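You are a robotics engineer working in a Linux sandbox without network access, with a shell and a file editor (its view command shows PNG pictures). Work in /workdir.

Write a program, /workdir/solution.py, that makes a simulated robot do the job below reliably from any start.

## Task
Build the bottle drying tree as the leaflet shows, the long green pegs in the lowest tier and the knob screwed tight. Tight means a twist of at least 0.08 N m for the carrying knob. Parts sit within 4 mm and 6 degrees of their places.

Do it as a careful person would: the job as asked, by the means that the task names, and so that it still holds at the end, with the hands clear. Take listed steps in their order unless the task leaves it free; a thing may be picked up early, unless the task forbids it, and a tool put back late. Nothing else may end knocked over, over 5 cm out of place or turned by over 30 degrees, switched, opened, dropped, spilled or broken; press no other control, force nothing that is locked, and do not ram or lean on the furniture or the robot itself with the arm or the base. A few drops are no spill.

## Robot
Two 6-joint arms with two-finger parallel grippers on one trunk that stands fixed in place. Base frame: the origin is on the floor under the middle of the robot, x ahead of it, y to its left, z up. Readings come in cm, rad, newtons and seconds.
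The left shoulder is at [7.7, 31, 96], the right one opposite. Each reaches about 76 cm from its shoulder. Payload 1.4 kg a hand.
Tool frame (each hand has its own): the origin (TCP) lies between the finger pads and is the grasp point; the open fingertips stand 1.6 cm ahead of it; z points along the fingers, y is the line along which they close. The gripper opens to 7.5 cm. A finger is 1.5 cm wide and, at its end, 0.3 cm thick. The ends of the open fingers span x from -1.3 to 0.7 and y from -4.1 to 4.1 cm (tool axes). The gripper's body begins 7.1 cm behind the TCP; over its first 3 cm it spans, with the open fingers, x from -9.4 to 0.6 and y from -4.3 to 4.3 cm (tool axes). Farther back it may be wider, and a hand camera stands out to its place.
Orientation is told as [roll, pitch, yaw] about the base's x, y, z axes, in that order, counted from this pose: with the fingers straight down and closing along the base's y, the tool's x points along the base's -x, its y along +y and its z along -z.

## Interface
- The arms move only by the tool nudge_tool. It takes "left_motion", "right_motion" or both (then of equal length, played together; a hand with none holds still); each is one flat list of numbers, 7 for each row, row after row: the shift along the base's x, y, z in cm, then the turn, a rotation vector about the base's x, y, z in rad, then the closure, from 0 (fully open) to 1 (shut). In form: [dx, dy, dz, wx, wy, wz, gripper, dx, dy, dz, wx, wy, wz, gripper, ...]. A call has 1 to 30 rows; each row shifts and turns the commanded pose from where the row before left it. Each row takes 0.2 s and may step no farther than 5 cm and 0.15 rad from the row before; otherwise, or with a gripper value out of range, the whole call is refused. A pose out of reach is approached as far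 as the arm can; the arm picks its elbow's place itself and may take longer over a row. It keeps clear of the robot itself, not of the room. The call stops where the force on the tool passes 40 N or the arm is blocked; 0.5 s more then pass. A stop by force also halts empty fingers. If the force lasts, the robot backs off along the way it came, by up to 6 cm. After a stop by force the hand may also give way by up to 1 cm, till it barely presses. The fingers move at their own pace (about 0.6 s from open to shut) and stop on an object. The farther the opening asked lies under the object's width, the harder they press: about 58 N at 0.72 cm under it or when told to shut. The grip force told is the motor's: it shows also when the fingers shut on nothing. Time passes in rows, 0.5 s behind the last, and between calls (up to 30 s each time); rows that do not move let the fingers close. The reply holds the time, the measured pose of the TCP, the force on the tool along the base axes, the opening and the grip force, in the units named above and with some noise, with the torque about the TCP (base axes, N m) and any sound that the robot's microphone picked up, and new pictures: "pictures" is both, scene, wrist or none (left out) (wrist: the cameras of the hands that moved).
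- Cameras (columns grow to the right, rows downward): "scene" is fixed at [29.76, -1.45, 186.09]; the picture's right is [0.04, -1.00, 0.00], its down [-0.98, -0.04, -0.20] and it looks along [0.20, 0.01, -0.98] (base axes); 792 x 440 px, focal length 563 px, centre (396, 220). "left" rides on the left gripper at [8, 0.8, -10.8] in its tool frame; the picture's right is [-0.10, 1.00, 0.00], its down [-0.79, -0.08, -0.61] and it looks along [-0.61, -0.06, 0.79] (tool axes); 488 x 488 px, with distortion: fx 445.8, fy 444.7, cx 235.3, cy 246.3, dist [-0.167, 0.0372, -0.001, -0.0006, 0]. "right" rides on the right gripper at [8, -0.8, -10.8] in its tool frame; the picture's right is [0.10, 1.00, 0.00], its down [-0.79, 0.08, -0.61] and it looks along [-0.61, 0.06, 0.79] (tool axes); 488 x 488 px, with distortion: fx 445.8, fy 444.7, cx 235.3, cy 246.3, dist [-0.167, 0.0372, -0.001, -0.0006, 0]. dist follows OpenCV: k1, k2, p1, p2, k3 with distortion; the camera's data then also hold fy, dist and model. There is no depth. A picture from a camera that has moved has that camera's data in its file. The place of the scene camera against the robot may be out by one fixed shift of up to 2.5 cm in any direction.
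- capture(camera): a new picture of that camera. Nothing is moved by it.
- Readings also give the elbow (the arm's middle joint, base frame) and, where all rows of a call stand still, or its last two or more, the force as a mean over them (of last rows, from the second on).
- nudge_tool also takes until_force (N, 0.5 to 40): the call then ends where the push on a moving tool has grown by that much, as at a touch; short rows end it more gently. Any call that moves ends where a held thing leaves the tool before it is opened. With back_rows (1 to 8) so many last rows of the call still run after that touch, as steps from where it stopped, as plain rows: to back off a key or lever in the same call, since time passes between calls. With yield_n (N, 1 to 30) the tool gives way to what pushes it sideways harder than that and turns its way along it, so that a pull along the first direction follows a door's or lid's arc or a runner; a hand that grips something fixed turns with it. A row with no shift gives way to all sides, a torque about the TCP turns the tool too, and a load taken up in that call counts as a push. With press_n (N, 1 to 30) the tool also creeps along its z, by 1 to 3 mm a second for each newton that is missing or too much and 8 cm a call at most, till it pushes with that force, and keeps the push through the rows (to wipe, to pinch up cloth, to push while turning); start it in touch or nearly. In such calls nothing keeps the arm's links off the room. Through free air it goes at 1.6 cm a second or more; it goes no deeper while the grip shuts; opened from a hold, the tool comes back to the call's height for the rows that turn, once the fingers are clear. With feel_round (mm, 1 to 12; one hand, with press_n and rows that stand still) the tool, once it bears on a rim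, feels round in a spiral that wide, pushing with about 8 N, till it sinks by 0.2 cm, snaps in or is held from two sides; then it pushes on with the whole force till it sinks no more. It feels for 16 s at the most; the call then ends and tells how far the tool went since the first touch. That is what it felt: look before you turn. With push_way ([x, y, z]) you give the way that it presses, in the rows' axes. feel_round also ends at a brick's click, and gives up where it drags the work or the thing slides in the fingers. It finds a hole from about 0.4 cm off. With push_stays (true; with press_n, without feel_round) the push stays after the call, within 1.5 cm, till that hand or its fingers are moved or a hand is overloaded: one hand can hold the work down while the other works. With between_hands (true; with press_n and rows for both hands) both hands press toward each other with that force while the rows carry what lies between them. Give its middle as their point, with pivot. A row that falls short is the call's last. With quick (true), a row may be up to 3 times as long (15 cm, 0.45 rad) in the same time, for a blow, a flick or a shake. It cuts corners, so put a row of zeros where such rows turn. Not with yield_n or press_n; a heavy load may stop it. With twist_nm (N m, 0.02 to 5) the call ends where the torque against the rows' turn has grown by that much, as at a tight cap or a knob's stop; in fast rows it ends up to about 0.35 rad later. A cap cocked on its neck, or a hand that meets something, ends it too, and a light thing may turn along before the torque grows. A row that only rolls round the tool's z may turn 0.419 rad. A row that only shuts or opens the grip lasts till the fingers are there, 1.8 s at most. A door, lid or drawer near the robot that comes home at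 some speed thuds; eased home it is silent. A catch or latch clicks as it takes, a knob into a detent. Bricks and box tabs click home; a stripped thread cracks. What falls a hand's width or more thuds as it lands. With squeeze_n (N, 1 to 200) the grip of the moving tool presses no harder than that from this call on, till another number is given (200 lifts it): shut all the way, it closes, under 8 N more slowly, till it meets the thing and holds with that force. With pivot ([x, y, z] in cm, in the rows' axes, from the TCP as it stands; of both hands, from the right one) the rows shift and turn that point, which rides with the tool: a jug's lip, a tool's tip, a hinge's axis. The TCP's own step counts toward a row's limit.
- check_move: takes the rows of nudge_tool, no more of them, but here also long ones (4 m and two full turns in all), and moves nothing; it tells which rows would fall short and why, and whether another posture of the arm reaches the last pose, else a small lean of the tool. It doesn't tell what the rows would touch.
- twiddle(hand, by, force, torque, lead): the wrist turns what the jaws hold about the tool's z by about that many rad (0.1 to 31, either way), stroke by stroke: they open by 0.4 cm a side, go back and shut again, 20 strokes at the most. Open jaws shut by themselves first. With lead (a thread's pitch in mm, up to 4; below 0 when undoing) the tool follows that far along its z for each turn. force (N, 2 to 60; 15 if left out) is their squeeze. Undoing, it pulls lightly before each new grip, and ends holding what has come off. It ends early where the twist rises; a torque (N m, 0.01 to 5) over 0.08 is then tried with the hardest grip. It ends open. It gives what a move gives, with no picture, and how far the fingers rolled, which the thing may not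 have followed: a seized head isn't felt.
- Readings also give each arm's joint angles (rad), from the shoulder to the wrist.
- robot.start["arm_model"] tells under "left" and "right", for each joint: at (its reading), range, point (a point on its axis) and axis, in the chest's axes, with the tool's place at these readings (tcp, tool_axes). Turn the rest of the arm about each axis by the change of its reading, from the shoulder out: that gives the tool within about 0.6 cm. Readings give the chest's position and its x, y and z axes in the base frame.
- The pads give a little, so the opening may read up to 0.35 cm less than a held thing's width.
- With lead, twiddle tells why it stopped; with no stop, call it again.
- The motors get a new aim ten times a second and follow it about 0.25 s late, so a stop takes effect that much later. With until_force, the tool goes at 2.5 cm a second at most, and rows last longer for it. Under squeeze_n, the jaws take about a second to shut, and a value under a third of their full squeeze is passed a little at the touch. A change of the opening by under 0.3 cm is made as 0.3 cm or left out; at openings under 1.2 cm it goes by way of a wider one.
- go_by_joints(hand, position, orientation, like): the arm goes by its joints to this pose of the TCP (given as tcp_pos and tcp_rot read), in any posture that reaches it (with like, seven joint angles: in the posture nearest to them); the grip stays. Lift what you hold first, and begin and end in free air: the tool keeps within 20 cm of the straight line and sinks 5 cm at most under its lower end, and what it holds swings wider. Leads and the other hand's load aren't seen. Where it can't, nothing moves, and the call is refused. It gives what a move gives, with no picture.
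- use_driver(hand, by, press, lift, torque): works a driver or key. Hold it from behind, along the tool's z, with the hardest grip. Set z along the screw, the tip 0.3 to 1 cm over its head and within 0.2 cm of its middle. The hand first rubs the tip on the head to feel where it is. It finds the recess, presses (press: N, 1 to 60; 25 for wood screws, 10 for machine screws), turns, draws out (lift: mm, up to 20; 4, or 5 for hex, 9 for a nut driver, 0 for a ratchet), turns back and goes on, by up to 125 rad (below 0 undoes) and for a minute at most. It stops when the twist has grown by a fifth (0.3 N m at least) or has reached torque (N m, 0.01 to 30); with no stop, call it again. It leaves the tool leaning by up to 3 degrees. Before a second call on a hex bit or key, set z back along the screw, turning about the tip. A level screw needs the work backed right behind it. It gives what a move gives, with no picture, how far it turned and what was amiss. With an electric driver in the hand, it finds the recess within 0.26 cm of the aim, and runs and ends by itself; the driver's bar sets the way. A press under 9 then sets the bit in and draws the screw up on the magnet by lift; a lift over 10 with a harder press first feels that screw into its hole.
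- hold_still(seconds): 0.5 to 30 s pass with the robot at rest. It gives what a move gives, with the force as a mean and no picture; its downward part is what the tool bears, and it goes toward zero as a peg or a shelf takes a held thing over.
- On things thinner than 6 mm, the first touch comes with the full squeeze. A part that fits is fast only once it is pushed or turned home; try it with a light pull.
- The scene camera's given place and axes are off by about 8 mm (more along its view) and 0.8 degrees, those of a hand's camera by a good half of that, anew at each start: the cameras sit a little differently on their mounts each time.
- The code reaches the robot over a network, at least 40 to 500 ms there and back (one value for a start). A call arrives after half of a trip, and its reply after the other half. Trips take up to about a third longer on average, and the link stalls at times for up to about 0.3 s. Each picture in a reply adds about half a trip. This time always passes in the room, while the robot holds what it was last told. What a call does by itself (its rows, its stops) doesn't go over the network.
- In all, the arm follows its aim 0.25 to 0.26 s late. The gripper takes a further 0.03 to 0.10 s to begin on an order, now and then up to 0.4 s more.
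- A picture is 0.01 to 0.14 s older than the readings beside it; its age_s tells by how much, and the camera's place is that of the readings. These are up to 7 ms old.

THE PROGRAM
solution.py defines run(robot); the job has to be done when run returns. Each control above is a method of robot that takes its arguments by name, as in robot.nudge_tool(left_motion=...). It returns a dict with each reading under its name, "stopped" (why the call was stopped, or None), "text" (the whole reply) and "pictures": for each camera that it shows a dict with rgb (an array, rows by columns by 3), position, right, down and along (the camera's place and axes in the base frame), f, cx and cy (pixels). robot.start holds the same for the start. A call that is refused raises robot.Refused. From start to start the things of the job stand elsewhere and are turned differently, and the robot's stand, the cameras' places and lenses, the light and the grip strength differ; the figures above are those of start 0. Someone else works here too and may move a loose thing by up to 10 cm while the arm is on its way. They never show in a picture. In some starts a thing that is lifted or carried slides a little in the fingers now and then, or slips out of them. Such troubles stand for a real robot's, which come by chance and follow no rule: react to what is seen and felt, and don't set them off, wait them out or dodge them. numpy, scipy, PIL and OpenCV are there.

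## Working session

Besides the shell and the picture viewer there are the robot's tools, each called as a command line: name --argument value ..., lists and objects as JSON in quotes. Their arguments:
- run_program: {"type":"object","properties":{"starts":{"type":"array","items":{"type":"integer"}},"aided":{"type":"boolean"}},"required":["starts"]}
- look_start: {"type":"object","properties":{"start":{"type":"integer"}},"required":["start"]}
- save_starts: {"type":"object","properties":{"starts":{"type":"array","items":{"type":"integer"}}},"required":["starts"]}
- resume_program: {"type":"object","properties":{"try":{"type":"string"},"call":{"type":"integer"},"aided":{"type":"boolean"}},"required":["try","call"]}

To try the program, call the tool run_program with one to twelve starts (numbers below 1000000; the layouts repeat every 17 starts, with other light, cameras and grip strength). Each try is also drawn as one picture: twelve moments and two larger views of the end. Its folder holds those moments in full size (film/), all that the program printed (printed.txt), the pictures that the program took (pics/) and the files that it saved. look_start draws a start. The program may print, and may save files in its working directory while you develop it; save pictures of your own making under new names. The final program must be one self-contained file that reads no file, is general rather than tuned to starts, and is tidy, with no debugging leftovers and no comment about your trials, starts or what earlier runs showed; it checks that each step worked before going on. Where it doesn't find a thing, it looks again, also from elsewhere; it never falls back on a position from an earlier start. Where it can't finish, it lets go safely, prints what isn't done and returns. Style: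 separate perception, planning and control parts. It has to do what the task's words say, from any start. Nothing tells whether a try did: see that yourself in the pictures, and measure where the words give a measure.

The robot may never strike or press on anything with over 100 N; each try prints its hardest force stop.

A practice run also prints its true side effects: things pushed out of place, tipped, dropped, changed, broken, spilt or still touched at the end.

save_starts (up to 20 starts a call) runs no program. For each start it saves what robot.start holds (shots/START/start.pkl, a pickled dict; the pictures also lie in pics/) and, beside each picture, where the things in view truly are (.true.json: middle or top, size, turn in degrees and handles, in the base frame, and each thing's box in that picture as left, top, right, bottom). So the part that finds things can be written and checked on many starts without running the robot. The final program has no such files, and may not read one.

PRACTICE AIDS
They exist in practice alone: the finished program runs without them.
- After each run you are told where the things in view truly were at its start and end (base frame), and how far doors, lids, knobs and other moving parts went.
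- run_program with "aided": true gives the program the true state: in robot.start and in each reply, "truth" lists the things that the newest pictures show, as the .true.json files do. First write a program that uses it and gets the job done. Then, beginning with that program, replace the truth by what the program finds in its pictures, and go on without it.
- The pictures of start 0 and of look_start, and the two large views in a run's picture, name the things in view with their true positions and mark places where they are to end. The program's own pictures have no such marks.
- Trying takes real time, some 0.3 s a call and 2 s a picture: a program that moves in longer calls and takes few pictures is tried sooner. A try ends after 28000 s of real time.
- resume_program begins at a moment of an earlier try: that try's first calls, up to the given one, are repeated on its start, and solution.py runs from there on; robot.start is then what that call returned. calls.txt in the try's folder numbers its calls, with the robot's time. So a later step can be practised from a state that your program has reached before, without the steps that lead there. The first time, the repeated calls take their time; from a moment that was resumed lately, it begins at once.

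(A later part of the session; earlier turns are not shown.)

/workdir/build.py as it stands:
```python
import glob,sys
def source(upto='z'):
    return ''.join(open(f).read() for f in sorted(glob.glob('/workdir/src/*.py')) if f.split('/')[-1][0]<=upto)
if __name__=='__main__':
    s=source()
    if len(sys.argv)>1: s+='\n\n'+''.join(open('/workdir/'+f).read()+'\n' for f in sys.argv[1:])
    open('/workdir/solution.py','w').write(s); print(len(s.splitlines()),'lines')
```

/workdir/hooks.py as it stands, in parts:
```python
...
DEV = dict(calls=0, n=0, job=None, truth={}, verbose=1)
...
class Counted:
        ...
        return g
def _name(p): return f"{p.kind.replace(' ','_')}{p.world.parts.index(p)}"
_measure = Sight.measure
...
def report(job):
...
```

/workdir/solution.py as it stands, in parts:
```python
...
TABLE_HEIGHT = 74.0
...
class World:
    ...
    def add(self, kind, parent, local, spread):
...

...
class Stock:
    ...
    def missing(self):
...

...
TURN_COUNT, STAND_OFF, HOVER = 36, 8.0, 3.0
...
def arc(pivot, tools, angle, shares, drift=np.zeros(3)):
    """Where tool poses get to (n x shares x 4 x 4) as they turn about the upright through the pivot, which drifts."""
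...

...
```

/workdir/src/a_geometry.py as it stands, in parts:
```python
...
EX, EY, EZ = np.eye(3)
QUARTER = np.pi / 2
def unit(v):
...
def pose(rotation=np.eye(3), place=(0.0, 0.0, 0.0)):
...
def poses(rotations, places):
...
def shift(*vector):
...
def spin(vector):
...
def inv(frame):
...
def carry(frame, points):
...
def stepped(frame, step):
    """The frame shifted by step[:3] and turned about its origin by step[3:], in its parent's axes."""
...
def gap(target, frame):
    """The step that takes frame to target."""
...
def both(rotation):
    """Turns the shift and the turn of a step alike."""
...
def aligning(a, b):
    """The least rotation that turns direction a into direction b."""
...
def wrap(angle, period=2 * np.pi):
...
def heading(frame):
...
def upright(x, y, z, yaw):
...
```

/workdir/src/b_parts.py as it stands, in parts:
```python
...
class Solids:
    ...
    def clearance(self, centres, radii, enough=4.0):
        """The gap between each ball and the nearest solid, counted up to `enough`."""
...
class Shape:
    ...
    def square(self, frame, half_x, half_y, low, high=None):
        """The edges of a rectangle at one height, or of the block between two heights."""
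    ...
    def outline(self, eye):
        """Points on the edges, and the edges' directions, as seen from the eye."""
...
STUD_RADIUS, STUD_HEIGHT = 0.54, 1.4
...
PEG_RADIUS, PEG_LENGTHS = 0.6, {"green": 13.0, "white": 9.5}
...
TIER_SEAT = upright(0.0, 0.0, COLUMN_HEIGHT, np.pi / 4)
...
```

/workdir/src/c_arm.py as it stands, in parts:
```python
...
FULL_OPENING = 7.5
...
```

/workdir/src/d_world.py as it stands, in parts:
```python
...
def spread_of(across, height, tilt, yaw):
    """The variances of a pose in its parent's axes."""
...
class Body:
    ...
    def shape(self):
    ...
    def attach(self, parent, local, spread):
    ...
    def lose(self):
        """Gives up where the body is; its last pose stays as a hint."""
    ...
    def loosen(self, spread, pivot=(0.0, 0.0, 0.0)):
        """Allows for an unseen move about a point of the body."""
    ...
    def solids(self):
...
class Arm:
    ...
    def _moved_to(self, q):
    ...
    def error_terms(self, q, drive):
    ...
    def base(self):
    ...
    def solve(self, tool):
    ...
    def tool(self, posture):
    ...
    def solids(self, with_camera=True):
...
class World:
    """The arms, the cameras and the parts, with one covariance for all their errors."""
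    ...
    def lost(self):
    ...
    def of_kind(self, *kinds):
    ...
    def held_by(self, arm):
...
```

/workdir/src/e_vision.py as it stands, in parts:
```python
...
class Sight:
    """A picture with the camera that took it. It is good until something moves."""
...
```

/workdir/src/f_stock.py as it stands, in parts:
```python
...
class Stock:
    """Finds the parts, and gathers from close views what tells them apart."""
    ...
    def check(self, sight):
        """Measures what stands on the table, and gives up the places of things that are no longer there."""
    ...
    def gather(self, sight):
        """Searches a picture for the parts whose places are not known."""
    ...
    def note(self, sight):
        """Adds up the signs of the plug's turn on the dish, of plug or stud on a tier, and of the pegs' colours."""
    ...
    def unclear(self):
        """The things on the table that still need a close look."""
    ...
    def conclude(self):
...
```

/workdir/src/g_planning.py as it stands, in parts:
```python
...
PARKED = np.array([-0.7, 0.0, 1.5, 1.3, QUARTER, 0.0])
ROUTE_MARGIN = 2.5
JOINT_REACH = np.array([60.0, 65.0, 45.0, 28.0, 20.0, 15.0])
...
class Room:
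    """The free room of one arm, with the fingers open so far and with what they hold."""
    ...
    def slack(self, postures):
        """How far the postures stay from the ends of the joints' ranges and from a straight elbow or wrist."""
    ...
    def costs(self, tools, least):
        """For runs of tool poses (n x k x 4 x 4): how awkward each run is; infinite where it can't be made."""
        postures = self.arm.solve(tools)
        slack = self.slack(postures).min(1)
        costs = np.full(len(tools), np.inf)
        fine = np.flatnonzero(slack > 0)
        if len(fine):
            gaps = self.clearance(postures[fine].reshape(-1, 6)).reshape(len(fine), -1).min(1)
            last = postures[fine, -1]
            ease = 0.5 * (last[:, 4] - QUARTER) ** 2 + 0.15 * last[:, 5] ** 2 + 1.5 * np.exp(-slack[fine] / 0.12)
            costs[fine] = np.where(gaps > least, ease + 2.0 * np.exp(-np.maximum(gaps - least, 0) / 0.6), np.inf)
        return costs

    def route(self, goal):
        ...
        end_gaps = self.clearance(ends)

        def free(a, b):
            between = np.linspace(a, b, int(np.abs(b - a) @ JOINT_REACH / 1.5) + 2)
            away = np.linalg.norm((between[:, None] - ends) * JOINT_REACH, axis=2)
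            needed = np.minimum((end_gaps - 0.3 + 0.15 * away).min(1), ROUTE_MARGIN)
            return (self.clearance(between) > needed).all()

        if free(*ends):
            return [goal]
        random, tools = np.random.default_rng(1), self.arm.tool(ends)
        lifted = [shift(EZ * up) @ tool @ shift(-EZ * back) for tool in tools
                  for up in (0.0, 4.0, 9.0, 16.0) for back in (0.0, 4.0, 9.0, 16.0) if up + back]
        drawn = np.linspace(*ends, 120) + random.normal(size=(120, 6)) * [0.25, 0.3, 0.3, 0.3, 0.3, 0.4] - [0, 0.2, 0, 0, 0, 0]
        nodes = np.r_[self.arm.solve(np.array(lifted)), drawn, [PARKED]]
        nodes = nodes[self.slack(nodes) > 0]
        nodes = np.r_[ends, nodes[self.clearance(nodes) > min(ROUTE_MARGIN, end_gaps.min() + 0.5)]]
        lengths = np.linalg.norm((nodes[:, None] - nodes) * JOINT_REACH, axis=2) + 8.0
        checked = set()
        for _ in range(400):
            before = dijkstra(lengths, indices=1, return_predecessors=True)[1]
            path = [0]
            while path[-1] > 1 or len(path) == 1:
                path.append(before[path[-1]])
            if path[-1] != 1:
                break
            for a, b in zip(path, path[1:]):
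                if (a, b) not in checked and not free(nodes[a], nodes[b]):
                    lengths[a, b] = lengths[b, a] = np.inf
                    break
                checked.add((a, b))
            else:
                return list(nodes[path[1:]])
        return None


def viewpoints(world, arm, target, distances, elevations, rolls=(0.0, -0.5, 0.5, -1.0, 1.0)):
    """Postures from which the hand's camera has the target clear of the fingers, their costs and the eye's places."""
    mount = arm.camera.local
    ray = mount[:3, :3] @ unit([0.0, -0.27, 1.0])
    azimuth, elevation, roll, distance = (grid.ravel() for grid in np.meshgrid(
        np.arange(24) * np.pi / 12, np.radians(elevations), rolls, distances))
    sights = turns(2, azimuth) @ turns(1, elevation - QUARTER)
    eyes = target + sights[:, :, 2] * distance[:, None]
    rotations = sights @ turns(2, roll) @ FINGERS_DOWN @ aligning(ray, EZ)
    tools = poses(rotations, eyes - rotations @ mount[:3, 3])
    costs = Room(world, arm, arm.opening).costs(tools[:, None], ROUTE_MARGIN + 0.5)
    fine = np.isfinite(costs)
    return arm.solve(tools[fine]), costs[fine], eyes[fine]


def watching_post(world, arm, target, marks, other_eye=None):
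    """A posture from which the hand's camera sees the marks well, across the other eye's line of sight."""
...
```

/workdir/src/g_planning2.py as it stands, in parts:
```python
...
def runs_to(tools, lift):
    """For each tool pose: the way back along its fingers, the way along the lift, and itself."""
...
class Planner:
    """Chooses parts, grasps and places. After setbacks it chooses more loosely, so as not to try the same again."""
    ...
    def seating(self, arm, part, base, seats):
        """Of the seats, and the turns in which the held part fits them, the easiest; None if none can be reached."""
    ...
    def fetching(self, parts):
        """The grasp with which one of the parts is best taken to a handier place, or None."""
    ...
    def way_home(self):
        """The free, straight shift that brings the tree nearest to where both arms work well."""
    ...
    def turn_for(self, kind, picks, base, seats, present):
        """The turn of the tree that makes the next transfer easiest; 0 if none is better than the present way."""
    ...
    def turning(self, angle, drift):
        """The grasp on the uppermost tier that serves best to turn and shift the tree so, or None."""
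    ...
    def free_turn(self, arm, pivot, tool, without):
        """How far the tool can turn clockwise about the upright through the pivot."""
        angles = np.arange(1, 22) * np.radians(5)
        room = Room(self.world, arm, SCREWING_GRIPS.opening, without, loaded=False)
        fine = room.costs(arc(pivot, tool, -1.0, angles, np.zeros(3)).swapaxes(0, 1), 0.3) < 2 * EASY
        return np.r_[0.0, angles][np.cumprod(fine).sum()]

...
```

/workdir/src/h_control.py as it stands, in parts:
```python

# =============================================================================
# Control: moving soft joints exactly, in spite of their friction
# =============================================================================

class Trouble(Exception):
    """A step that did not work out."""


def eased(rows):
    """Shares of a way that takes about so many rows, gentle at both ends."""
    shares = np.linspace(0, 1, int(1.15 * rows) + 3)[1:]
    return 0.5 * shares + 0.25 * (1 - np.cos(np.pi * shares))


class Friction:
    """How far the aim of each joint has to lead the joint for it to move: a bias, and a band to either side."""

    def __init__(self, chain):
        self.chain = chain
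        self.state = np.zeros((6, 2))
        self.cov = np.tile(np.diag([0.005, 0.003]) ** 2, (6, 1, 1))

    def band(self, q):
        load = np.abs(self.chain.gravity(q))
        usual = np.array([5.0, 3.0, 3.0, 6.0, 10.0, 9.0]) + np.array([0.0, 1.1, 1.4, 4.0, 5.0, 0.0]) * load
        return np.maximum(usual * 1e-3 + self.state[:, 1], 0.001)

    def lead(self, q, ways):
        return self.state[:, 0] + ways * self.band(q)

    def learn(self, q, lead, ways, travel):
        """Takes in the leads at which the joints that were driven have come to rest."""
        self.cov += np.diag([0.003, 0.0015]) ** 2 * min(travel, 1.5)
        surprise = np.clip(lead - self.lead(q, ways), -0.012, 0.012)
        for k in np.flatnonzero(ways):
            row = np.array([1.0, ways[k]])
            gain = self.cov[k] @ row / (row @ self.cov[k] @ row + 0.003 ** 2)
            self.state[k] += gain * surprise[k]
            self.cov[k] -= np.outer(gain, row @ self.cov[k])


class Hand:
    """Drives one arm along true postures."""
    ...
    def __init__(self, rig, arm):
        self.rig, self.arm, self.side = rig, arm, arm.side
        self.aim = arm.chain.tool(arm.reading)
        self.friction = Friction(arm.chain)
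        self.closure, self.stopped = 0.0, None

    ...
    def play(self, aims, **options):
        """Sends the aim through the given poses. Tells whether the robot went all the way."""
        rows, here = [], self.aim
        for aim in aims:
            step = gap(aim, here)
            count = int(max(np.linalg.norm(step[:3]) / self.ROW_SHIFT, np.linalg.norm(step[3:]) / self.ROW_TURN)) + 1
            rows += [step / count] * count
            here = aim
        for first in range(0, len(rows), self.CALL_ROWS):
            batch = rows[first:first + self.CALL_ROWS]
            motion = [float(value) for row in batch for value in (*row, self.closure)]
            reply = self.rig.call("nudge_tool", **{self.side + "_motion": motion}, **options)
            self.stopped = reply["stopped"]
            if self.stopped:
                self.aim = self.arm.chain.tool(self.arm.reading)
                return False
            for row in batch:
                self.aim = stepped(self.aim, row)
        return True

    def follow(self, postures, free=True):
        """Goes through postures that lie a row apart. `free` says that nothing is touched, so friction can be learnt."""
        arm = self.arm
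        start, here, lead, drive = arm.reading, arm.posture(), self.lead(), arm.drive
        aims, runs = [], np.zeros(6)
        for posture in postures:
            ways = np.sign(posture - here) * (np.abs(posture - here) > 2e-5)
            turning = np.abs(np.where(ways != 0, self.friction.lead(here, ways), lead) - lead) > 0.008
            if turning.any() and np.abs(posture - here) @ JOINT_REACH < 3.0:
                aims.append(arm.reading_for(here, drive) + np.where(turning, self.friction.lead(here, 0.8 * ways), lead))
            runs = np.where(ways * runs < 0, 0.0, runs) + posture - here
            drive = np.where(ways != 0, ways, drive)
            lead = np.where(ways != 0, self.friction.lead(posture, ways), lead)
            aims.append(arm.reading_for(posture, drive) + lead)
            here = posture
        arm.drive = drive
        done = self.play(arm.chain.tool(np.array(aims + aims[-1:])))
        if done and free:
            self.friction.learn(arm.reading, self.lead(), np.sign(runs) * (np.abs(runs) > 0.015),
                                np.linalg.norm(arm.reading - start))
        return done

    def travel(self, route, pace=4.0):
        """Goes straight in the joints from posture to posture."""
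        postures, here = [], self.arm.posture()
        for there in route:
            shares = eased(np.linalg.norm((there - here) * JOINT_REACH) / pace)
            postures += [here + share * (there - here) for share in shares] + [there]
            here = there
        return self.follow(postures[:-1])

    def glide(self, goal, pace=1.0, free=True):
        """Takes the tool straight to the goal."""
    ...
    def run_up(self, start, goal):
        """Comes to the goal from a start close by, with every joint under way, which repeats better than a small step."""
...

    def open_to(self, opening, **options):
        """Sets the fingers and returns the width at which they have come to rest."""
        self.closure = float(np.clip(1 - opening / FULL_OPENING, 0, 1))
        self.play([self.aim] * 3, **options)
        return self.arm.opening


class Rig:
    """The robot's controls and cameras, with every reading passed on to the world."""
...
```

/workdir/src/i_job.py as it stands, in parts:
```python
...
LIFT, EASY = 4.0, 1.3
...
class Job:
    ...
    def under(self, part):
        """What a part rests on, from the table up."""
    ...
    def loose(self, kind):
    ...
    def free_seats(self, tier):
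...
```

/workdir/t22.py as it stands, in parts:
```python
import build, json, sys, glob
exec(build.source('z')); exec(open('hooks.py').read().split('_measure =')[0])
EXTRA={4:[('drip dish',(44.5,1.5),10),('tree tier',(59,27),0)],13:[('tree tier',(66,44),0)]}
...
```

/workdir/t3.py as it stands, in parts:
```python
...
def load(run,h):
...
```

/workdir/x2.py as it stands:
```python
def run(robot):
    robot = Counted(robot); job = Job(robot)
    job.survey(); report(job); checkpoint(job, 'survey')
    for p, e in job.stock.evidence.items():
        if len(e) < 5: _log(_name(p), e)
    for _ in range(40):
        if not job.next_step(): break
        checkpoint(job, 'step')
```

```bash
cd /workdir && python3 - <<'E'
def sub(f,a,b,n=1):
    s=open(f).read(); assert s.count(a)>=1,(f,a); open(f,'w').write(s.replace(a,b) if n==0 else s.replace(a,b,n))
f='src/h_control.py'
sub(f,"# Control: moving soft","# Control 1: moving soft")
sub(f,"self.closure, self.stopped = 0.0, None","self.closure, self.squeeze, self.grips, self.unsure = 0.0, FULL_SQUEEZE, None, False")
sub(f,'class Trouble(Exception):','FULL_SQUEEZE = 200\n\n\nclass Trouble(Exception):')
sub(f,'''        """Sends the aim through the given poses. Tells whether the robot went all the way."""''','''        """Sends the aim through the given poses."""''')
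sub(f,'''            self.stopped = reply["stopped"]
            if self.stopped:
                self.aim = self.arm.chain.tool(self.arm.reading)
                return False
            for row in batch:
                self.aim = stepped(self.aim, row)
        return True
''','''            if reply["stopped"]:
                self.aim, self.unsure = self.arm.chain.tool(self.arm.reading), True
                raise Trouble(f"the {self.side} arm was stopped: {reply['stopped']}")
            for row in batch:
                self.aim = stepped(self.aim, row)
''')
sub(f,'''        done = self.play(arm.chain.tool(np.array(aims + aims[-1:])))
        if done and free:
            self.friction.learn(arm.reading, self.lead(), np.sign(runs) * (np.abs(runs) > 0.015),
                                np.linalg.norm(arm.reading - start))
        return done
''','''        self.play(arm.chain.tool(np.array(aims + aims[-1:])))
        ways = np.sign(runs) * (np.abs(runs) > 0.015)
        if free and self.unsure:
            lead = np.where(ways != 0, self.friction.lead(arm.reading, ways), self.lead())
            self.aim, self.unsure = arm.chain.tool(arm.reading + lead), not ways.all()
        elif free:
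            self.friction.learn(arm.reading, self.lead(), ways, np.linalg.norm(arm.reading - start))
''')
sub(f,"        return self.follow(","        self.follow(",0)
sub(f,'''    def open_to(self, opening, **options):
        """Sets the fingers and returns the width at which they have come to rest."""
        self.closure = float(np.clip(1 - opening / FULL_OPENING, 0, 1))
        self.play([self.aim] * 3, **options)
        return self.arm.opening
''','''    def open_to(self, opening, squeeze=FULL_SQUEEZE):
        """Sets the fingers and returns the width at which they have come to rest."""
        self.closure = float(np.clip(1 - opening / FULL_OPENING, 0, 1))
        options = {"squeeze_n": squeeze} if opening == 0 and squeeze != self.squeeze else {}
        self.squeeze = options.get("squeeze_n", self.squeeze)
        self.play([self.aim] * 3, **options)
        return self.arm.opening

    def twist(self):
        """The torque about the upright that the tool bears, in N m."""
        return self.rig.reply[self.side + "_ft_torque"][2]
''')
open('src/i_job.py','w').write('''

# =============================================================================
# Control 2: looking, taking, seating and screwing
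# =============================================================================

TIGHT_TWIST, THREAD_PITCH, KNOB_SQUEEZE = 0.08, 0.175, 20


class Skills:
    def __init__(self, robot):
        self.world = World(robot.start)
        self.rig, self.stock, self.plan = Rig(robot, self.world), Stock(self.world), Planner(self.world)
        self.hands = list(self.rig.hands.values())

    # ----- moving and looking -----

    def hand_of(self, arm):
        return self.rig.hands[arm.side]

    def other(self, hand):
        return next(each for each in self.hands if each is not hand)

    def nearest_hand(self, place):
        return min(self.hands, key=lambda hand: np.linalg.norm(place - hand.arm.chain.root))

    def go(self, hand, posture):
        route = Room(self.world, hand.arm, hand.arm.opening).route(posture)
        if route is None:
            raise Trouble(f"the {hand.side} arm has no free way")
        hand.travel(route)

    def park(self, *hands):
        for hand in hands:
            if np.abs(hand.arm.posture() - PARKED).max() > 0.15:
                self.go(hand, PARKED)

    def look(self, camera, parts=None):
        """Takes a picture and measures the given parts in it, or else all but the pegs; the big ones first."""
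        sight = self.rig.sight(camera)
        if parts is None:
            parts = sorted((part for part in self.world.parts if part.shape.girth > 2), key=lambda part: -part.shape.girth)
        for part in parts:
            sight.measure(part)
        return sight

    def tour(self, hand, target, count, distances, elevations, visited):
        """Pictures of a place from postures that are easy, yet unlike those visited."""
        for _ in range(count):
            postures, costs, _ = viewpoints(self.world, hand.arm, target, distances, elevations)
            if not len(postures):
                return
            if visited:
                costs = costs - 1.5 * np.linalg.norm(postures[:, None] - visited, axis=2).min(1)
            visited.append(postures[costs.argmin()])
            self.go(hand, visited[-1])
            yield self.look(hand.side)

    def post(self, helper, hand, frame):
        """Sets the helping hand's camera to watch the other hand's work along the frame's z."""
        marks = carry(frame, np.arange(5)[:, None] * EZ)
        posture = watching_post(self.world, helper.arm, marks.mean(0), marks, hand.arm.camera.pose()[:3, 3])
        if posture is not None:
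            self.go(helper, posture)

    def watch(self, hands, part, base):
        """Measures a part and what it goes on. Tells whether each of the two was seen by one of the cameras."""
        sights = [self.look(hand.side, self.world.under(base) + [base, part]) for hand in hands]
        return [any(sight.fits[each].sound for sight in sights) for each in (part, base)]

    def jolt(self, part, across, yaw):
        """Allows for an unseen move of the thing on the table that a part belongs to."""
        (self.world.under(part) + [part])[0].loosen(spread_of(across, 0.0, 0.0, yaw))

    # ----- taking a part and putting it down -----

    def reach_for(self, grasp):
        """Brings the open fingers round a part, after a look from close by."""
        hand, arm, part = self.hand_of(grasp.arm), grasp.arm, grasp.part
        hand.open_to(grasp.grips.opening)
        self.go(hand, arm.solve(part.pose() @ grasp.tool @ shift(-EZ * STAND_OFF)))
        if not self.look(hand.side, self.world.under(part) + [part]).fits[part].sound:
            raise Trouble(f"the {part.kind} is not seen where it was")
        goal, hand.grips = part.pose() @ grasp.tool, grasp.grips
        hand.glide(goal @ shift(-EZ * 2.5), 1.5)
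        hand.glide(goal, 0.7)
        _log("REACH", _name(part), (inv(goal) @ arm.pose())[:3, 3] * 10)
        return hand

    def shut(self, hand, part, squeeze=FULL_SQUEEZE):
        width = hand.open_to(0.0, squeeze)
        if not -0.5 < width - hand.grips.width < 0.3:
            raise Trouble(f"the fingers shut to {width:.1f} cm on the {part.kind}")

    def withdraw(self, hand):
        """Opens the fingers and draws them back from what they were round."""
        hand.open_to(hand.grips.opening)
        hand.glide(hand.arm.pose() @ shift(-EZ * STAND_OFF), 1.5)
        hand.grips = None

    def pick(self, grasp):
        hand, arm, part, handle = self.reach_for(grasp), grasp.arm, grasp.part, grasp.grips.handle
        self.shut(hand, part)
        self.jolt(part, 0.15, 0.02)
        grip = inv(arm.pose()) @ part.pose() @ handle
        grip[1, 3] = 0.0
        grip[:3, :3] = aligning(grip[:3, 2], unit(grip[:3, 2] * [1, 0, 1])) @ grip[:3, :3]
        part.attach(arm, grip @ inv(handle), 0.0)
        self.loosen_grip(hand, part)
        hand.glide(shift(EZ * LIFT) @ arm.pose(), 0.8, free=False)
        return hand

    def loosen_grip(self, hand, part, scale=1.0):
        """Allows for a slide of the held part between the pads."""
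        spread, axis = np.diag(np.square([0.25, 0.08, 0.25, 0.015, 0.05, 0.015])), (part.local @ hand.grips.handle)[:3, 2]
        if FITTINGS[part.kind].symmetry == 4:
            spread[3:, 3:] += 0.04 ** 2 * np.outer(axis, axis)
        part.loosen(spread * scale ** 2, hand.grips.handle[:3, 3])

    def see_held(self, hand, part, base, watchers):
        """Measures how the part lies in the fingers, searching ever more widely, and where its base stands."""
        for scale in (1.0, 3.0, 6.0):
            self.loosen_grip(hand, part, scale)
            part_seen, base_seen = self.watch(watchers, part, base)
            if part_seen:
                return base_seen
        raise Trouble(f"the {part.kind} is not seen in the hand")

    def set_down(self, hand, part):
        """Stands the held part on a free and handy place of the table."""
        world, arm = self.world, hand.arm
        spot = self.plan.spot(arm, part, part.local, hand.grips)
        if spot is None:
            raise Trouble(f"there is no place to put the {part.kind} down")
        place = inv(world.table.pose()) @ spot[1]
        self.go(hand, arm.solve(shift(EZ * HOVER) @ spot[1] @ inv(part.local)))
        self.loosen_grip(hand, part, 2.0)
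        self.look(hand.side, [part])
        hand.glide(shift(-EZ * 0.3) @ spot[1] @ inv(part.local), 0.5, free=False)
        hand.open_to(hand.grips.opening)
        part.attach(world.table, place, spread_of(0.4, 0.01, 0.002, 0.1))
        self.withdraw(hand)
        if not self.look(hand.side, [part]).fits[part].sound:
            raise Trouble(f"the {part.kind} is not seen where it was put down")

    # ----- putting a part into its seat -----

    def enter(self, hand, part, base, seat):
        """Carries the held part over its seat and starts it in."""
        arm, helper, fitting = hand.arm, self.other(hand), FITTINGS[part.kind]
        mouth, trim = seat @ shift(EZ * fitting.depth), np.zeros(3)

        def tool_at(height):
            return base.pose() @ mouth @ shift(trim + EZ * height) @ inv(part.local)

        def offset():
            return (inv(base.pose() @ mouth) @ part.pose())[:3, 3]

        self.go(hand, arm.solve(tool_at(HOVER)))
        self.post(helper, hand, base.pose() @ mouth)
        for attempt in range(5):
            if not self.see_held(hand, part, base, [helper, hand]):
                raise Trouble(f"the {base.kind} is not seen where it was")
            if Room(self.world, arm, arm.opening).slack(arm.solve(np.array([tool_at(1.8), tool_at(-fitting.depth)]))).min() < -0.03:
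                raise Trouble(f"the {part.kind} has slid in the fingers")
            _log("seen", offset() * 10)
            hand.glide(tool_at(1.8), 0.7)
            for gain in (0.9, 0.5):
                hand.run_up(tool_at(1.8), tool_at(0.5))
                miss = offset() - EZ * 0.5
                trim -= gain * miss * [1, 1, 0.5]
                _log("rehearsed", miss * 10)
                if gain > 0.8:
                    self.watch([helper], part, base)
            hand.run_up(tool_at(1.4), tool_at(-0.6))
            _log("ENTER", _name(part), attempt, offset() * 10)
            if offset()[2] < -fitting.started:
                return
            hand.glide(tool_at(1.8), 0.7, free=False)
            self.jolt(base, 0.2, 0.015)
        raise Trouble(f"the {part.kind} doesn't go in")

    def insert(self, hand, part, base, seat):
        """Puts the held part into its seat; the knob is only started on its thread."""
        arm, helper, fitting = hand.arm, self.other(hand), FITTINGS[part.kind]
        self.enter(hand, part, base, seat)
        if part.kind == "knob":
            pivot = part.pose()[:3, 3]
            angle = self.plan.free_turn(arm, pivot, arm.pose(), [part])
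            hand.glide(arc(pivot, arm.pose(), -angle, [1.0], -0.2 * EZ)[0, 0], 1.2, free=False)
        else:
            hand.glide(base.pose() @ seat @ shift(-EZ * 0.1) @ inv(part.local), 0.4, free=False)
        self.jolt(base, 0.3, 0.02)
        self.see_held(hand, part, base, [helper, hand] if part.kind == "knob" else [helper])
        place = (inv(base.pose() @ seat) @ part.pose())[:3, 3]
        _log("BOTTOM", place * 10)
        if np.hypot(*place[:2]) > 0.35 or place[2] > fitting.depth - fitting.started:
            hand.glide(shift((base.pose() @ seat)[:3, 2] * (fitting.depth + 2.0)) @ arm.pose(), 0.7, free=False)
            raise Trouble(f"the {part.kind} has missed its seat")
        hand.open_to(hand.grips.opening)
        axes = both(seat[:3, :3])
        part.attach(base, seat @ shift(EZ * place[2] * (part.kind == "knob")),
                    axes @ spread_of(0.04, 0.4, 0.02, 0.03 if fitting.symmetry == 4 else 0.0) @ axes.T)
        self.withdraw(hand)
        self.jolt(base, 0.15, 0.01)
        seen = self.watch([helper, hand], part, base)[0]
        _log("SEATED", _name(part), seen, gap(inv(seat) @ part.local, np.eye(4)) * [10, 10, 10, 57, 57, 57])
        self.park(helper, hand)

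    # ----- moving the tree, and screwing -----

    def move_tree(self, angle, drift):
        """Turns and shifts the tree on the table by its uppermost tier, as far as one easy stroke goes."""
        world, dish = self.world, self.world.dish
        for angle, drift in [(share * np.clip(angle, -QUARTER, QUARTER), share * drift) for share in (1.0, 0.7, 0.5, 0.3)]:
            grasp = self.plan.turning(angle, drift)
            if grasp and grasp.cost < 3 * EASY:
                break
        if grasp is None:
            raise Trouble("the tree can't be moved")
        _log("MOVE", np.degrees(angle), drift, grasp.arm.side, grasp.cost)
        hand, arm, tier = self.reach_for(grasp), grasp.arm, grasp.part
        self.shut(hand, tier)
        shares = eased(max(abs(angle) / 0.08, np.linalg.norm(drift) / 0.7))
        run = arc(dish.pose()[:3, 3], arm.pose(), angle, shares, drift)[0]
        hand.follow(arm.solve(run), free=False)
        dish.local = shift(drift) @ dish.local @ spin(EZ * angle)
        dish.loosen(spread_of(0.4 + 0.04 * np.linalg.norm(drift), 0.0, 0.0, 0.07))
        tier.loosen(spread_of(0.02, 0.1, 0.005, 0.04))
        self.withdraw(hand)
        self.look(hand.side, world.under(tier) + [tier])
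        self.park(hand)

    def screw(self, knob):
        """Turns the knob down stroke by stroke, till it twists far harder than it has to or takes the tree along."""
        tier, stroke = knob.parent, self.plan.stroke(knob)
        if stroke is None:
            raise Trouble("the knob can't be reached for turning")
        grasp, sweep = stroke
        _log("STROKE", grasp.arm.side, np.degrees(sweep), np.degrees(np.arccos(-grasp.tool[2, 2])))
        hand = self.reach_for(grasp)
        helper, idle, signs = self.other(hand), [], 0
        first = pose(knob.pose()[:3, :3]) @ grasp.tool
        self.post(helper, hand, tier.pose() @ shift(EZ * 4.0))

        def tool_at(angle, sink=0.0):
            return shift(knob.pose()[:3, 3] - sink * EZ) @ spin(-EZ * angle) @ first

        def height():
            return (inv(TIER_SEAT) @ knob.local)[2, 3]

        def tree_turn(angle):
            """Measures how far the tree has followed a turn of the knob."""
            before = heading(tier.pose())
            self.jolt(tier, 0.3, 0.0)
            knob.loosen(spread_of(0.02, 0.05, 0.005, 0.0))
            sight = self.rig.sight(helper.side)
            sight.find_turn(self.world.dish, tier, -np.arange(0.0, angle + 0.05, 0.12))
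            for part in self.world.under(knob) + [knob]:
                sight.measure(part)
            if not self.look(hand.side, [tier, knob]).fits[knob].sound and not sight.fits[knob].sound:
                raise Trouble("the knob is not seen on the tree")
            return wrap(before - heading(tier.pose()))

        for _ in range(int(2.0 * STUD_HEIGHT / THREAD_PITCH * 2 * np.pi / sweep)):
            low = height() < 0.16
            angles = np.linspace(0, sweep, int(sweep / 0.45) + 2 if low else 2)[1:]
            self.shut(hand, knob, KNOB_SQUEEZE)
            for angle in angles:
                hand.glide(tool_at(angle, 0.4 if low else 0.2), 1.6, free=False)
                twist = hand.twist() - np.median(idle or [0.05])
                idle += [] if low else [hand.twist()]
                followed = tree_turn(angles[0] if low or twist > TIGHT_TWIST else 0.0)
                signs = signs + 1 if twist > 2 * TIGHT_TWIST or followed > 0.5 * angles[0] else 0
                _log("SCREW", round(height() * 10, 2), "twist", round(twist, 2), "followed", round(np.degrees(followed), 1), signs)
                if signs == 2:
                    break
            if signs == 2:
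                break
            hand.open_to(grasp.grips.opening)
            hand.glide(tool_at(0.0), 2.0)
        self.withdraw(hand)
        self.park(helper, hand)
        if signs < 2 or height() > 0.25:
            raise Trouble("the knob doesn't screw down")


# =============================================================================
# The job
# =============================================================================

MOST_STEPS, MOST_SETBACKS = 90, 6
SEARCH_PLACES = [(x, y, TABLE_HEIGHT) for y in (-15.0, -42.0, 15.0, 42.0) for x in (42.0, 66.0)]


class Job(Skills):
    def __init__(self, robot):
        super().__init__(robot)
        self.calibrated, self.homings, self.tight = False, 0, False

    def take_stock(self):
        """Makes sure of where everything stands, looking again from elsewhere for what is missing."""
        world, stock = self.world, self.stock
        self.park(*self.hands)
        sight = self.rig.sight("scene")
        stock.check(sight)
        stock.gather(sight)
        if world.dish.placed and not self.calibrated:
            self.calibrate()
        if world.lost():
            self.search()
        for part in stock.unclear():
            hand = self.nearest_hand(part.pose()[:3, 3])
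            for sight in self.tour(hand, carry(part.pose(), 4 * EZ), 2, (26.0, 30.0, 36.0), (35, 45, 55), []):
                stock.note(sight)
            self.park(hand)
        for part in stock.unclear():
            part.lose()
        if world.lost():
            raise Trouble("not found: " + ", ".join(part.kind for part in world.lost()))
        stock.conclude()

    def calibrate(self):
        """Learns how the arms and their cameras differ from their readings, in views of the kit from all round."""
        for hand in self.hands:
            visited, middle = [], carry(self.world.dish.pose(), 4 * EZ)
            tours = [(middle, 1, (40.0,), (50, 60)), (middle, 5, (30.0, 38.0, 46.0), (35, 50, 65, 80))]
            tours += [(carry(part.pose(), 4 * EZ), 1 if part.kind == "knob" else 2, (26.0, 30.0), (35, 45, 55))
                      for part in self.world.of_kind("rack", "bare tier", "knob") if self.nearest_hand(part.pose()[:3, 3]) is hand]
            for tour in tours:
                for sight in self.tour(hand, *tour, visited):
                    self.stock.note(sight)
            self.park(hand)
        self.calibrated = True

    def search(self):
        """Looks over the table with the hands' cameras."""
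        for place in np.array(SEARCH_PLACES):
            hand = self.nearest_hand(place)
            self.park(self.other(hand))
            for sight in self.tour(hand, place, 1 if self.world.lost() else 0, (40.0, 48.0), (45, 55, 65), []):
                self.stock.gather(sight)
        self.park(*self.hands)

    def bring(self, kind, base, seats):
        """Takes the next part, or first turns the tree or fetches the part where that makes it easier."""
        plan, is_peg = self.plan, kind in PEG_LENGTHS
        picks = plan.picks(kind)
        transfer = plan.transfer(kind, picks, base, seats)
        _log("BRING", kind, transfer and (round(transfer[0], 2), _name(transfer[1].part), transfer[1].arm.side, round(np.degrees(np.arccos(-transfer[1].tool[2, 2])))))
        if is_peg and (transfer is None or transfer[0] > EASY):
            angle = plan.turn_for(kind, picks, base, seats, transfer)
            if angle:
                return self.move_tree(angle, np.clip(plan.way_home(), -2.0, 2.0))
        if transfer:
            return self.place(self.pick(transfer[1]), base, seats)
        grasp = None if is_peg else plan.fetching(plan.loose(kind))
        if grasp is None:
            raise Trouble(f"no {kind} can be brought to the tree")
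        _log("FETCH", _name(grasp.part), grasp.arm.side, grasp.cost, grasp.grips.width)
        self.set_down(self.pick(grasp), grasp.part)

    def place(self, hand, base, seats):
        """Seats what the hand holds, or puts it by if that can't be done from this grip."""
        part = self.world.held_by(hand.arm)
        seat = self.plan.seating(hand.arm, part, base, seats)
        if seat is not None and hand.grips is FITTINGS[part.kind].grips and self.plan.setbacks % 3 < 2:
            self.insert(hand, part, base, seat)
        else:
            self.put_by(hand, part)

    def put_by(self, hand, part):
        if part.kind not in PEG_LENGTHS:
            return self.set_down(hand, part)
        for rack in sorted(self.world.of_kind("rack"), key=lambda rack: np.linalg.norm(rack.pose()[:3, 3] - hand.arm.chain.root)):
            seat = self.plan.seating(hand.arm, part, rack, self.plan.free_seats(rack))
            if seat is not None:
                return self.insert(hand, part, rack, seat)
        raise Trouble(f"there is no place to put the {part.kind} peg by")

    def step(self):
        """Does the next thing that the leaflet asks for."""
        self.take_stock()
        wanted, tiers = self.plan.wanted(), self.plan.tiers()
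        holder = next((hand for hand in self.hands if self.world.held_by(hand.arm)), None)
        if holder and wanted and self.world.held_by(holder.arm).kind == wanted[0]:
            self.place(holder, *wanted[1:])
        elif holder:
            self.put_by(holder, self.world.held_by(holder.arm))
        elif tiers and self.homings < 3 and np.linalg.norm(self.plan.way_home()) > 3.5:
            self.homings += 1
            self.move_tree(0.0, self.plan.way_home())
        elif wanted:
            self.bring(*wanted)
        else:
            self.screw(self.world.of_kind("knob")[0])
            self.tight = True

    def recover(self):
        """After trouble: notes what has left the fingers, and frees a hand that is round something."""
        for hand in self.hands:
            part = self.world.held_by(hand.arm)
            if part and hand.open_to(0.0) < 0.5 * hand.grips.width:
                part.lose()
                hand.grips = None
            elif part is None and hand.grips:
                self.withdraw(hand)

    def build(self):
        troubled = False
        for _ in range(MOST_STEPS):
            try:
                if troubled:
                    self.recover()
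                self.step()
                troubled, self.plan.setbacks = False, 0
                checkpoint(self, "step")
            except Trouble as trouble:
                print("Setback:", trouble)
                _log("TROUBLE", DEV["calls"], trouble)
                troubled, self.plan.setbacks = True, self.plan.setbacks + 1
                checkpoint(self, "trouble")
            if self.tight or self.plan.setbacks > MOST_SETBACKS:
                break
''')
sub('hooks.py',"p.world.parts.index(p)","p.world.kit.index(p)")
open('x2.py','w').write('''def run(robot):
    job = Job(Counted(robot))
    job.build(); report(job); print('tight', job.tight)
''')
E
cat > dry.py <<'E'
"""Kinematic dry run: no pictures, perfect arms; tests the planning logic."""
import build, json, sys, time
exec(build.source('z')); exec(open('hooks.py').read().split('_measure =')[0])
src=open('t22.py').read()
LOG=[]
def _log(*a):
    if a[0] in ('BRING','FETCH','MOVE','STROKE','TROUBLE'): LOG.append(' '.join(str(np.round(x,1)) if isinstance(x,(float,np.ndarray)) else str(x) for x in a))
def checkpoint(*a): pass
def layout(n):
    import os
    if os.path.exists('layouts.pkl'): return pickle.load(open('layouts.pkl','rb'))[n]
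    L={}
    for k in range(17):
        st=pickle.load(open(f'shots/{k}/start.pkl','rb')); w=World(st); S=Stock(w); S.gather(Sight(w,w.scene_camera,st['pictures']['scene']))
        T=json.load(open(f'shots/{k}/pics/000_scene.true.json'))['things']; TT=[t for t in T if 'tier' in t['name']]
        off=np.median([min((np.array(t['centre'][:2])-p.pose()[:2,3] for t in TT),key=np.linalg.norm) for p in w.of_kind('bare tier')],0)
        o=[({'drip dish':'dish','tree tier':'tier','top tier':'top tier'}[t['name']],*t['centre'][:2],np.radians(t['yaw'])) for t in T if 'peg' not in t['name'] and 'knob' not in t['name']]
        o+=[(p.kind,*(p.pose()[:2,3]+off),heading(p.pose())) for p in w.of_kind('rack','knob')]
        L[k]=o; print(k,[(a[0],round(a[1]),round(a[2])) for a in o if a[0] in('rack','knob')])
    pickle.dump(L,open('layouts.pkl','wb')); return L[n]
class FakeFit: sound=True; share=1
class FakeSight:
    class D(dict):
        def __missing__(s,k): return FakeFit
    fits=D()
    def measure(s,p): return True
    def find_turn(s,*a): pass
STAT={}
def follow(self,postures,free=True):
    arm=self.arm; P=np.array(postures); room=Room(arm.world,arm,arm.opening)
    STAT['slack']=min(STAT.get('slack',9),room.slack(P).min()); STAT['rows']=STAT.get('rows',0)+len(P)+4
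    arm.reading=P[-1].copy(); arm.terms=arm.error_terms(arm.reading,arm.drive)
def open_to(self,opening,squeeze=0):
    self.arm.opening=opening if opening else self.grips.width; return self.arm.opening
Hand.follow=follow; Hand.open_to=open_to; Rig.sight=lambda s,n: FakeSight()
Job.take_stock=lambda s: s.park(*s.hands)
def screw(s,knob):
    st=s.plan.stroke(knob)
    if st is None: raise Trouble('no stroke')
    _log('STROKE',np.degrees(st[1]))
Job.screw=screw
def make(n,seed=0):
    st=pickle.load(open(f'shots/{n}/start.pkl','rb'))
    class R: start=st
    job=Job(R); w=job.world; rng=np.random.default_rng(seed*100+n); free=list(w.kit); off=rng.uniform(-2,2,2)*(seed>0)
    L=layout(n); moved=rng.integers(len(L)) if seed else -1
    for i,(kind,x,y,yaw) in sorted(enumerate(L),key=lambda e:e[0]==moved):
        p=next(p for p in free if p.kind=={'dish':'bare dish','tier':'bare tier','top tier':'bare tier'}.get(kind,kind)); free.remove(p); p.kind=kind
        if seed and kind!='rack': yaw=rng.uniform(0,6.3)
        d=off
        if i==moved:
            for _ in range(50):
                a=rng.uniform(0,6.3); d=off+rng.uniform(5,10)*np.array([np.cos(a),np.sin(a)]); T=w.table.pose()@upright(x+d[0],y+d[1],0,yaw)
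                if w.solids().clearance(carry(T,p.shape.outline(50*EZ)[0]),np.zeros(1)).min()>1.5 and 36<x+d[0]-p.shape.girth/2 and np.hypot(x+d[0]-6,abs(y+d[1])-30)<70: break
            else: d=off
        p.attach(w.table,upright(x+d[0],y+d[1],0,yaw),0.0)
    for r in w.of_kind('rack'):
        P=sorted(w.on(r),key=lambda p:-p.pose()[0,3]//3*100-p.pose()[1,3]*np.sign(r.pose()[1,3]))
        for i,p in enumerate(P): p.kind='green' if i<2 else 'white'
    for a in w.arms.values(): a.errors[:]=0; a._moved_to(PARKED.copy())
    return job
if __name__=='__main__':
    seed=int(sys.argv[1]); print_=print; print=lambda *a:None
    for n in map(int,sys.argv[2:]):
        LOG.clear(); STAT.clear(); t=time.process_time(); job=make(n,seed); job.build()
        print_(f"== {n}/{seed} tight={job.tight} moves={sum(l.startswith('MOVE') for l in LOG)} rows={STAT.get('rows')} slack={STAT.get('slack',0):.2f} home={job.world.dish.pose()[:2,3].round()} cpu={time.process_time()-t:.0f}",
               [l for l in LOG if l.startswith(('FETCH','STROKE'))],'maxcost',max([float(l.split('(')[-1].split(')')[0]) if 0 else float(l.split('float64(')[1].split(')')[0]) for l in LOG if l.startswith('BRING') and 'float64' in l] or [0]),sorted(set(l.split(' ',2)[2] for l in LOG if l.startswith('TROUBLE'))),flush=True)
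        open(f'dry/{seed}_{n}.txt','w').write('\n'.join(LOG))
E
mkdir -p dry; export OMP_NUM_THREADS=1 OPENBLAS_NUM_THREADS=1; python3 dry.py 0 11
```

```text
== 11/0 tight=True moves=3 rows=4160 slack=0.19 home=[49.  0.] cpu=71 ['STROKE 100.0'] maxcost 1.11 []
```

```bash
cd /workdir && export OMP_NUM_THREADS=1 OPENBLAS_NUM_THREADS=1; python3 -c "
import pickle
L=pickle.load(open('layouts.pkl','rb'))
for k in (4,9,13): print(k,[(a[0],round(a[1]),round(a[2])) for a in L[k]])"; (python3 dry.py 0 0 7 10 4 9 > dry/a.log 2>&1 &  python3 dry.py 0 6 3 12 8 14 > dry/b.log 2>&1; wait); cat dry/a.log dry/b.log
```

```text
4 [('dish', 44, 0), ('tier', 57, 25), ('tier', 61, 47), ('top tier', 60, -32), ('rack', 44, -24), ('rack', 43, 25), ('knob', 35, -30)]
9 [('dish', 57, 5), ('tier', 62, 26), ('tier', 57, 41), ('top tier', 61, -17), ('rack', 42, 28), ('rack', 48, -25), ('knob', 38, -13)]
13 [('dish', 59, 5), ('tier', 66, 28), ('tier', 56, 52), ('top tier', 58, -19), ('rack', 42, -19), ('rack', 51, 30), ('knob', 69, -34)]
== 0/0 tight=True moves=5 rows=4541 slack=0.13 home=[52. -5.] cpu=8 ['FETCH top_tier17 right 2.9 1.9', 'STROKE 100.0'] maxcost 1.31 []
== 7/0 tight=True moves=5 rows=4557 slack=-0.28 home=[49.  0.] cpu=8 ['FETCH top_tier17 right 2.8 1.9', 'STROKE 100.0'] maxcost 0.88 []
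== 10/0 tight=True moves=6 rows=4546 slack=0.09 home=[51. -2.] cpu=7 ['STROKE 100.0'] maxcost 2.87 []
== 4/0 tight=False moves=5 rows=4233 slack=0.15 home=[49.  0.] cpu=12 [] maxcost 1.46 ['the left arm has no free way']
== 9/0 tight=True moves=5 rows=4397 slack=-0.28 home=[49.  0.] cpu=10 ['STROKE 100.0'] maxcost 1.49 []
== 6/0 tight=True moves=5 rows=4441 slack=0.19 home=[51. -1.] cpu=7 ['STROKE 100.0'] maxcost 2.7 []
== 3/0 tight=True moves=5 rows=4447 slack=0.16 home=[49.  0.] cpu=7 ['STROKE 100.0'] maxcost 1.44 []
== 12/0 tight=True moves=4 rows=4268 slack=0.19 home=[49.  0.] cpu=7 ['STROKE 100.0'] maxcost 0.77 []
== 8/0 tight=True moves=5 rows=4409 slack=0.07 home=[50. -2.] cpu=7 ['STROKE 100.0'] maxcost 0.83 []
== 14/0 tight=True moves=6 rows=4542 slack=0.04 home=[50.  2.] cpu=7 ['STROKE 100.0'] maxcost 1.07 []
```

```bash
cd /workdir && export OMP_NUM_THREADS=1 OPENBLAS_NUM_THREADS=1; python3 - <<'E'
s=open('dry.py').read()
s=s.replace("    arm.reading=P[-1].copy()","""    if room.slack(P).min()<-0.02:
        import traceback; LOG.append('TROUBLE x SLACK '+'>'.join(f.name for f in traceback.extract_stack()[-5:-1])+str(P[room.slack(P).argmin()]))
    arm.reading=P[-1].copy()""")
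s=s.replace("STAT={}","""STAT={}
_route=Room.route
def route(self,goal):
    r=_route(self,goal)
    if r is None:
        import traceback; E=np.array([self.arm.posture(),goal]); LOG.append('TROUBLE x ROUTE '+'>'.join(f.name for f in traceback.extract_stack()[-4:-1])+f' {self.clearance(E)} {self.arm.tool(E)[:,:3,3].round().tolist()} {E[1]}')
    return r
Room.route=route""")
open('dry.py','w').write(s)
E
python3 dry.py 0 4 7 9; tail -12 dry/0_4.txt | cut -c1-200
```

```text
== 4/0 tight=False moves=5 rows=4233 slack=0.15 home=[49.  0.] cpu=14 [] maxcost 1.46 ['ROUTE <lambda>>park>go [1.49 4.  ] [[35.0, -30.0, 80.0], [29.0, 49.0, 106.0]] [-0.7   0.    1.5   1.3   1.57  0.  ]', 'ROUTE insert>enter>go [1.49 2.52] [[35.0, -30.0, 80.0], [49.0, 0.0, 107.0]] [ 0.59  0.4   1.19  0.68  1.5  -0.06]', 'the left arm has no free way']
== 7/0 tight=True moves=5 rows=4557 slack=-0.28 home=[49.  0.] cpu=9 ['FETCH top_tier17 right 2.8 1.9', 'STROKE 100.0'] maxcost 0.88 ['SLACK insert>park>go>travel[0.83 0.84 0.26 1.61 2.23 0.91]', 'SLACK place>insert>withdraw>glide[0.84 0.86 0.24 1.6  2.24 0.91]']
== 9/0 tight=True moves=5 rows=4397 slack=-0.28 home=[49.  0.] cpu=11 ['STROKE 100.0'] maxcost 1.49 ['SLACK insert>park>go>travel[ 0.3   0.86  0.26  1.63  0.78 -1.03]', 'SLACK place>insert>withdraw>glide[ 0.33  0.89  0.24  1.62  0.77 -1.04]']
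TROUBLE x ROUTE <lambda>>park>go [1.49 4.  ] [[35.0, -30.0, 80.0], [29.0, 49.0, 106.0]] [-0.7   0.    1.5   1.3   1.57  0.  ]
TROUBLE 0 the left arm has no free way
TROUBLE x ROUTE <lambda>>park>go [1.49 4.  ] [[35.0, -30.0, 80.0], [29.0, 49.0, 106.0]] [-0.7   0.    1.5   1.3   1.57  0.  ]
TROUBLE 0 the left arm has no free way
TROUBLE x ROUTE <lambda>>park>go [1.49 4.  ] [[35.0, -30.0, 80.0], [29.0, 49.0, 106.0]] [-0.7   0.    1.5   1.3   1.57  0.  ]
TROUBLE 0 the left arm has no free way
TROUBLE x ROUTE <lambda>>park>go [1.49 4.  ] [[35.0, -30.0, 80.0], [29.0, 49.0, 106.0]] [-0.7   0.    1.5   1.3   1.57  0.  ]
TROUBLE 0 the left arm has no free way
TROUBLE x ROUTE <lambda>>park>go [1.49 4.  ] [[35.0, -30.0, 80.0], [29.0, 49.0, 106.0]] [-0.7   0.    1.5   1.3   1.57  0.  ]
TROUBLE 0 the left arm has no free way
TROUBLE x ROUTE <lambda>>park>go [1.49 4.  ] [[35.0, -30.0, 80.0], [29.0, 49.0, 106.0]] [-0.7   0.    1.5   1.3   1.57  0.  ]
TROUBLE 0 the left arm has no free way
```

```bash
cd /workdir && export OMP_NUM_THREADS=1 OPENBLAS_NUM_THREADS=1; python3 - <<'E'
def sub(f,a,b,n=1):
    s=open(f).read(); assert s.count(a)>=1,(f,a); open(f,'w').write(s.replace(a,b) if n==0 else s.replace(a,b,n))
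f='src/g_planning.py'
sub(f,'''            ease = 0.5 * (last[:, 4] - QUARTER) ** 2 + 0.15 * last[:, 5] ** 2 + 1.5 * np.exp(-slack[fine] / 0.12)
''','''            ease = 0.5 * (last[:, 4] - QUARTER) ** 2 + 0.15 * last[:, 5] ** 2 + 1.5 * np.exp(-slack[fine] / 0.12)
            ease += 4.0 * np.maximum(last[:, 0] - 0.85, 0)
''')
a=open(f).read(); i=a.index("        if free(*ends):"); j=a.index('def viewpoints')
open(f,'w').write(a[:i]+'''        if free(*ends):
            return [goal]
        random, tools = np.random.default_rng(1), self.arm.tool(ends)
        lifted = self.arm.solve(np.array([shift(EZ * up) @ tool @ shift(-EZ * back) for tool in tools
                                          for up in (0.0, 4.0, 9.0, 16.0, 26.0) for back in (0.0, 4.0, 9.0, 16.0) if up + back]))
        for count, width in ((120, 1.0), (400, 1.7)):
            drawn = np.linspace(*ends, count) + width * (random.normal(size=(count, 6)) * [0.25, 0.3, 0.3, 0.3, 0.3, 0.4]
                                                         - [0.0, 0.2, 0.0, 0.0, 0.0, 0.0])
            nodes = np.r_[lifted, drawn, [PARKED]]
            nodes = nodes[self.slack(nodes) > 0]
            path = shortest_way(np.r_[ends, nodes[self.clearance(nodes) > min(ROUTE_MARGIN, end_gaps.min() + 0.5)]], free)
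            if path is not None:
                return list(path)
        return None


def shortest_way(nodes, free):
    """The postures after the first on the shortest way to the second; legs are checked only when they are needed."""
    lengths = np.linalg.norm((nodes[:, None] - nodes) * JOINT_REACH, axis=2)
    lengths, checked = 8.0 + lengths + lengths ** 2 / 200, set()
    for _ in range(len(nodes) * 3):
        before = dijkstra(lengths, indices=1, return_predecessors=True)[1]
        path = [0]
        while path[-1] > 1 or len(path) == 1:
            path.append(before[path[-1]])
        if path[-1] != 1:
            break
        for a, b in zip(path, path[1:]):
            if (a, b) not in checked and not free(nodes[a], nodes[b]):
                lengths[a, b] = lengths[b, a] = np.inf
                break
            checked.add((a, b))
        else:
            return nodes[path[1:]]
    return None


'''+a[j:])
f='src/g_planning2.py'
sub(f,"fine = room.costs(arc(pivot, tool, -1.0, angles, np.zeros(3)).swapaxes(0, 1), 0.3) < 2 * EASY","fine = room.costs(runs_to(arc(pivot, tool, -1.0, angles, np.zeros(3)), np.zeros(3)), 0.25) < 1.5 * EASY")
E
(python3 dry.py 0 0 1 2 3 4 5 6 7 8 > dry/a.log 2>&1 &  python3 dry.py 0 9 10 11 12 13 14 15 16 > dry/b.log 2>&1; wait); cat dry/a.log dry/b.log | cut -c1-400
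```

```text
== 0/0 tight=True moves=5 rows=4545 slack=0.19 home=[52. -5.] cpu=9 ['FETCH top_tier17 right 2.9 1.9', 'STROKE 95.0'] maxcost 1.31 []
== 1/0 tight=True moves=6 rows=4535 slack=0.06 home=[49.  0.] cpu=10 ['STROKE 95.0'] maxcost 1.48 []
== 2/0 tight=True moves=5 rows=4371 slack=0.19 home=[51.  0.] cpu=9 ['STROKE 95.0'] maxcost 1.15 []
== 3/0 tight=True moves=5 rows=4417 slack=0.16 home=[49.  0.] cpu=9 ['STROKE 95.0'] maxcost 1.44 []
== 4/0 tight=True moves=5 rows=4442 slack=0.06 home=[49.  0.] cpu=10 ['STROKE 95.0'] maxcost 1.88 []
== 5/0 tight=True moves=6 rows=4512 slack=0.04 home=[52. -6.] cpu=9 ['STROKE 100.0'] maxcost 0.73 []
== 6/0 tight=True moves=5 rows=4439 slack=0.06 home=[51. -1.] cpu=9 ['STROKE 95.0'] maxcost 2.7 []
== 7/0 tight=True moves=5 rows=4543 slack=0.07 home=[49.  0.] cpu=10 ['FETCH top_tier17 right 2.8 1.9', 'STROKE 95.0'] maxcost 0.88 []
== 8/0 tight=True moves=5 rows=4409 slack=0.07 home=[50. -2.] cpu=10 ['STROKE 95.0'] maxcost 0.83 []
== 9/0 tight=True moves=5 rows=4386 slack=0.01 home=[49.  0.] cpu=10 ['STROKE 95.0'] maxcost 1.49 []
== 10/0 tight=True moves=6 rows=4547 slack=0.07 home=[51. -2.] cpu=9 ['STROKE 95.0'] maxcost 2.87 []
== 11/0 tight=True moves=3 rows=4181 slack=0.19 home=[49.  0.] cpu=8 ['STROKE 95.0'] maxcost 1.11 []
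== 12/0 tight=True moves=4 rows=4269 slack=0.19 home=[49.  0.] cpu=8 ['STROKE 100.0'] maxcost 0.77 []
== 13/0 tight=True moves=4 rows=4323 slack=0.19 home=[50.  3.] cpu=8 ['STROKE 100.0'] maxcost 1.12 []
== 14/0 tight=True moves=6 rows=4524 slack=0.17 home=[50.  2.] cpu=10 ['STROKE 95.0'] maxcost 1.07 []
== 15/0 tight=True moves=6 rows=4526 slack=0.07 home=[54.  4.] cpu=10 ['STROKE 95.0'] maxcost 1.58 []
== 16/0 tight=True moves=5 rows=4432 slack=0.10 home=[49.  0.] cpu=15 ['STROKE 95.0'] maxcost 1.12 []
```

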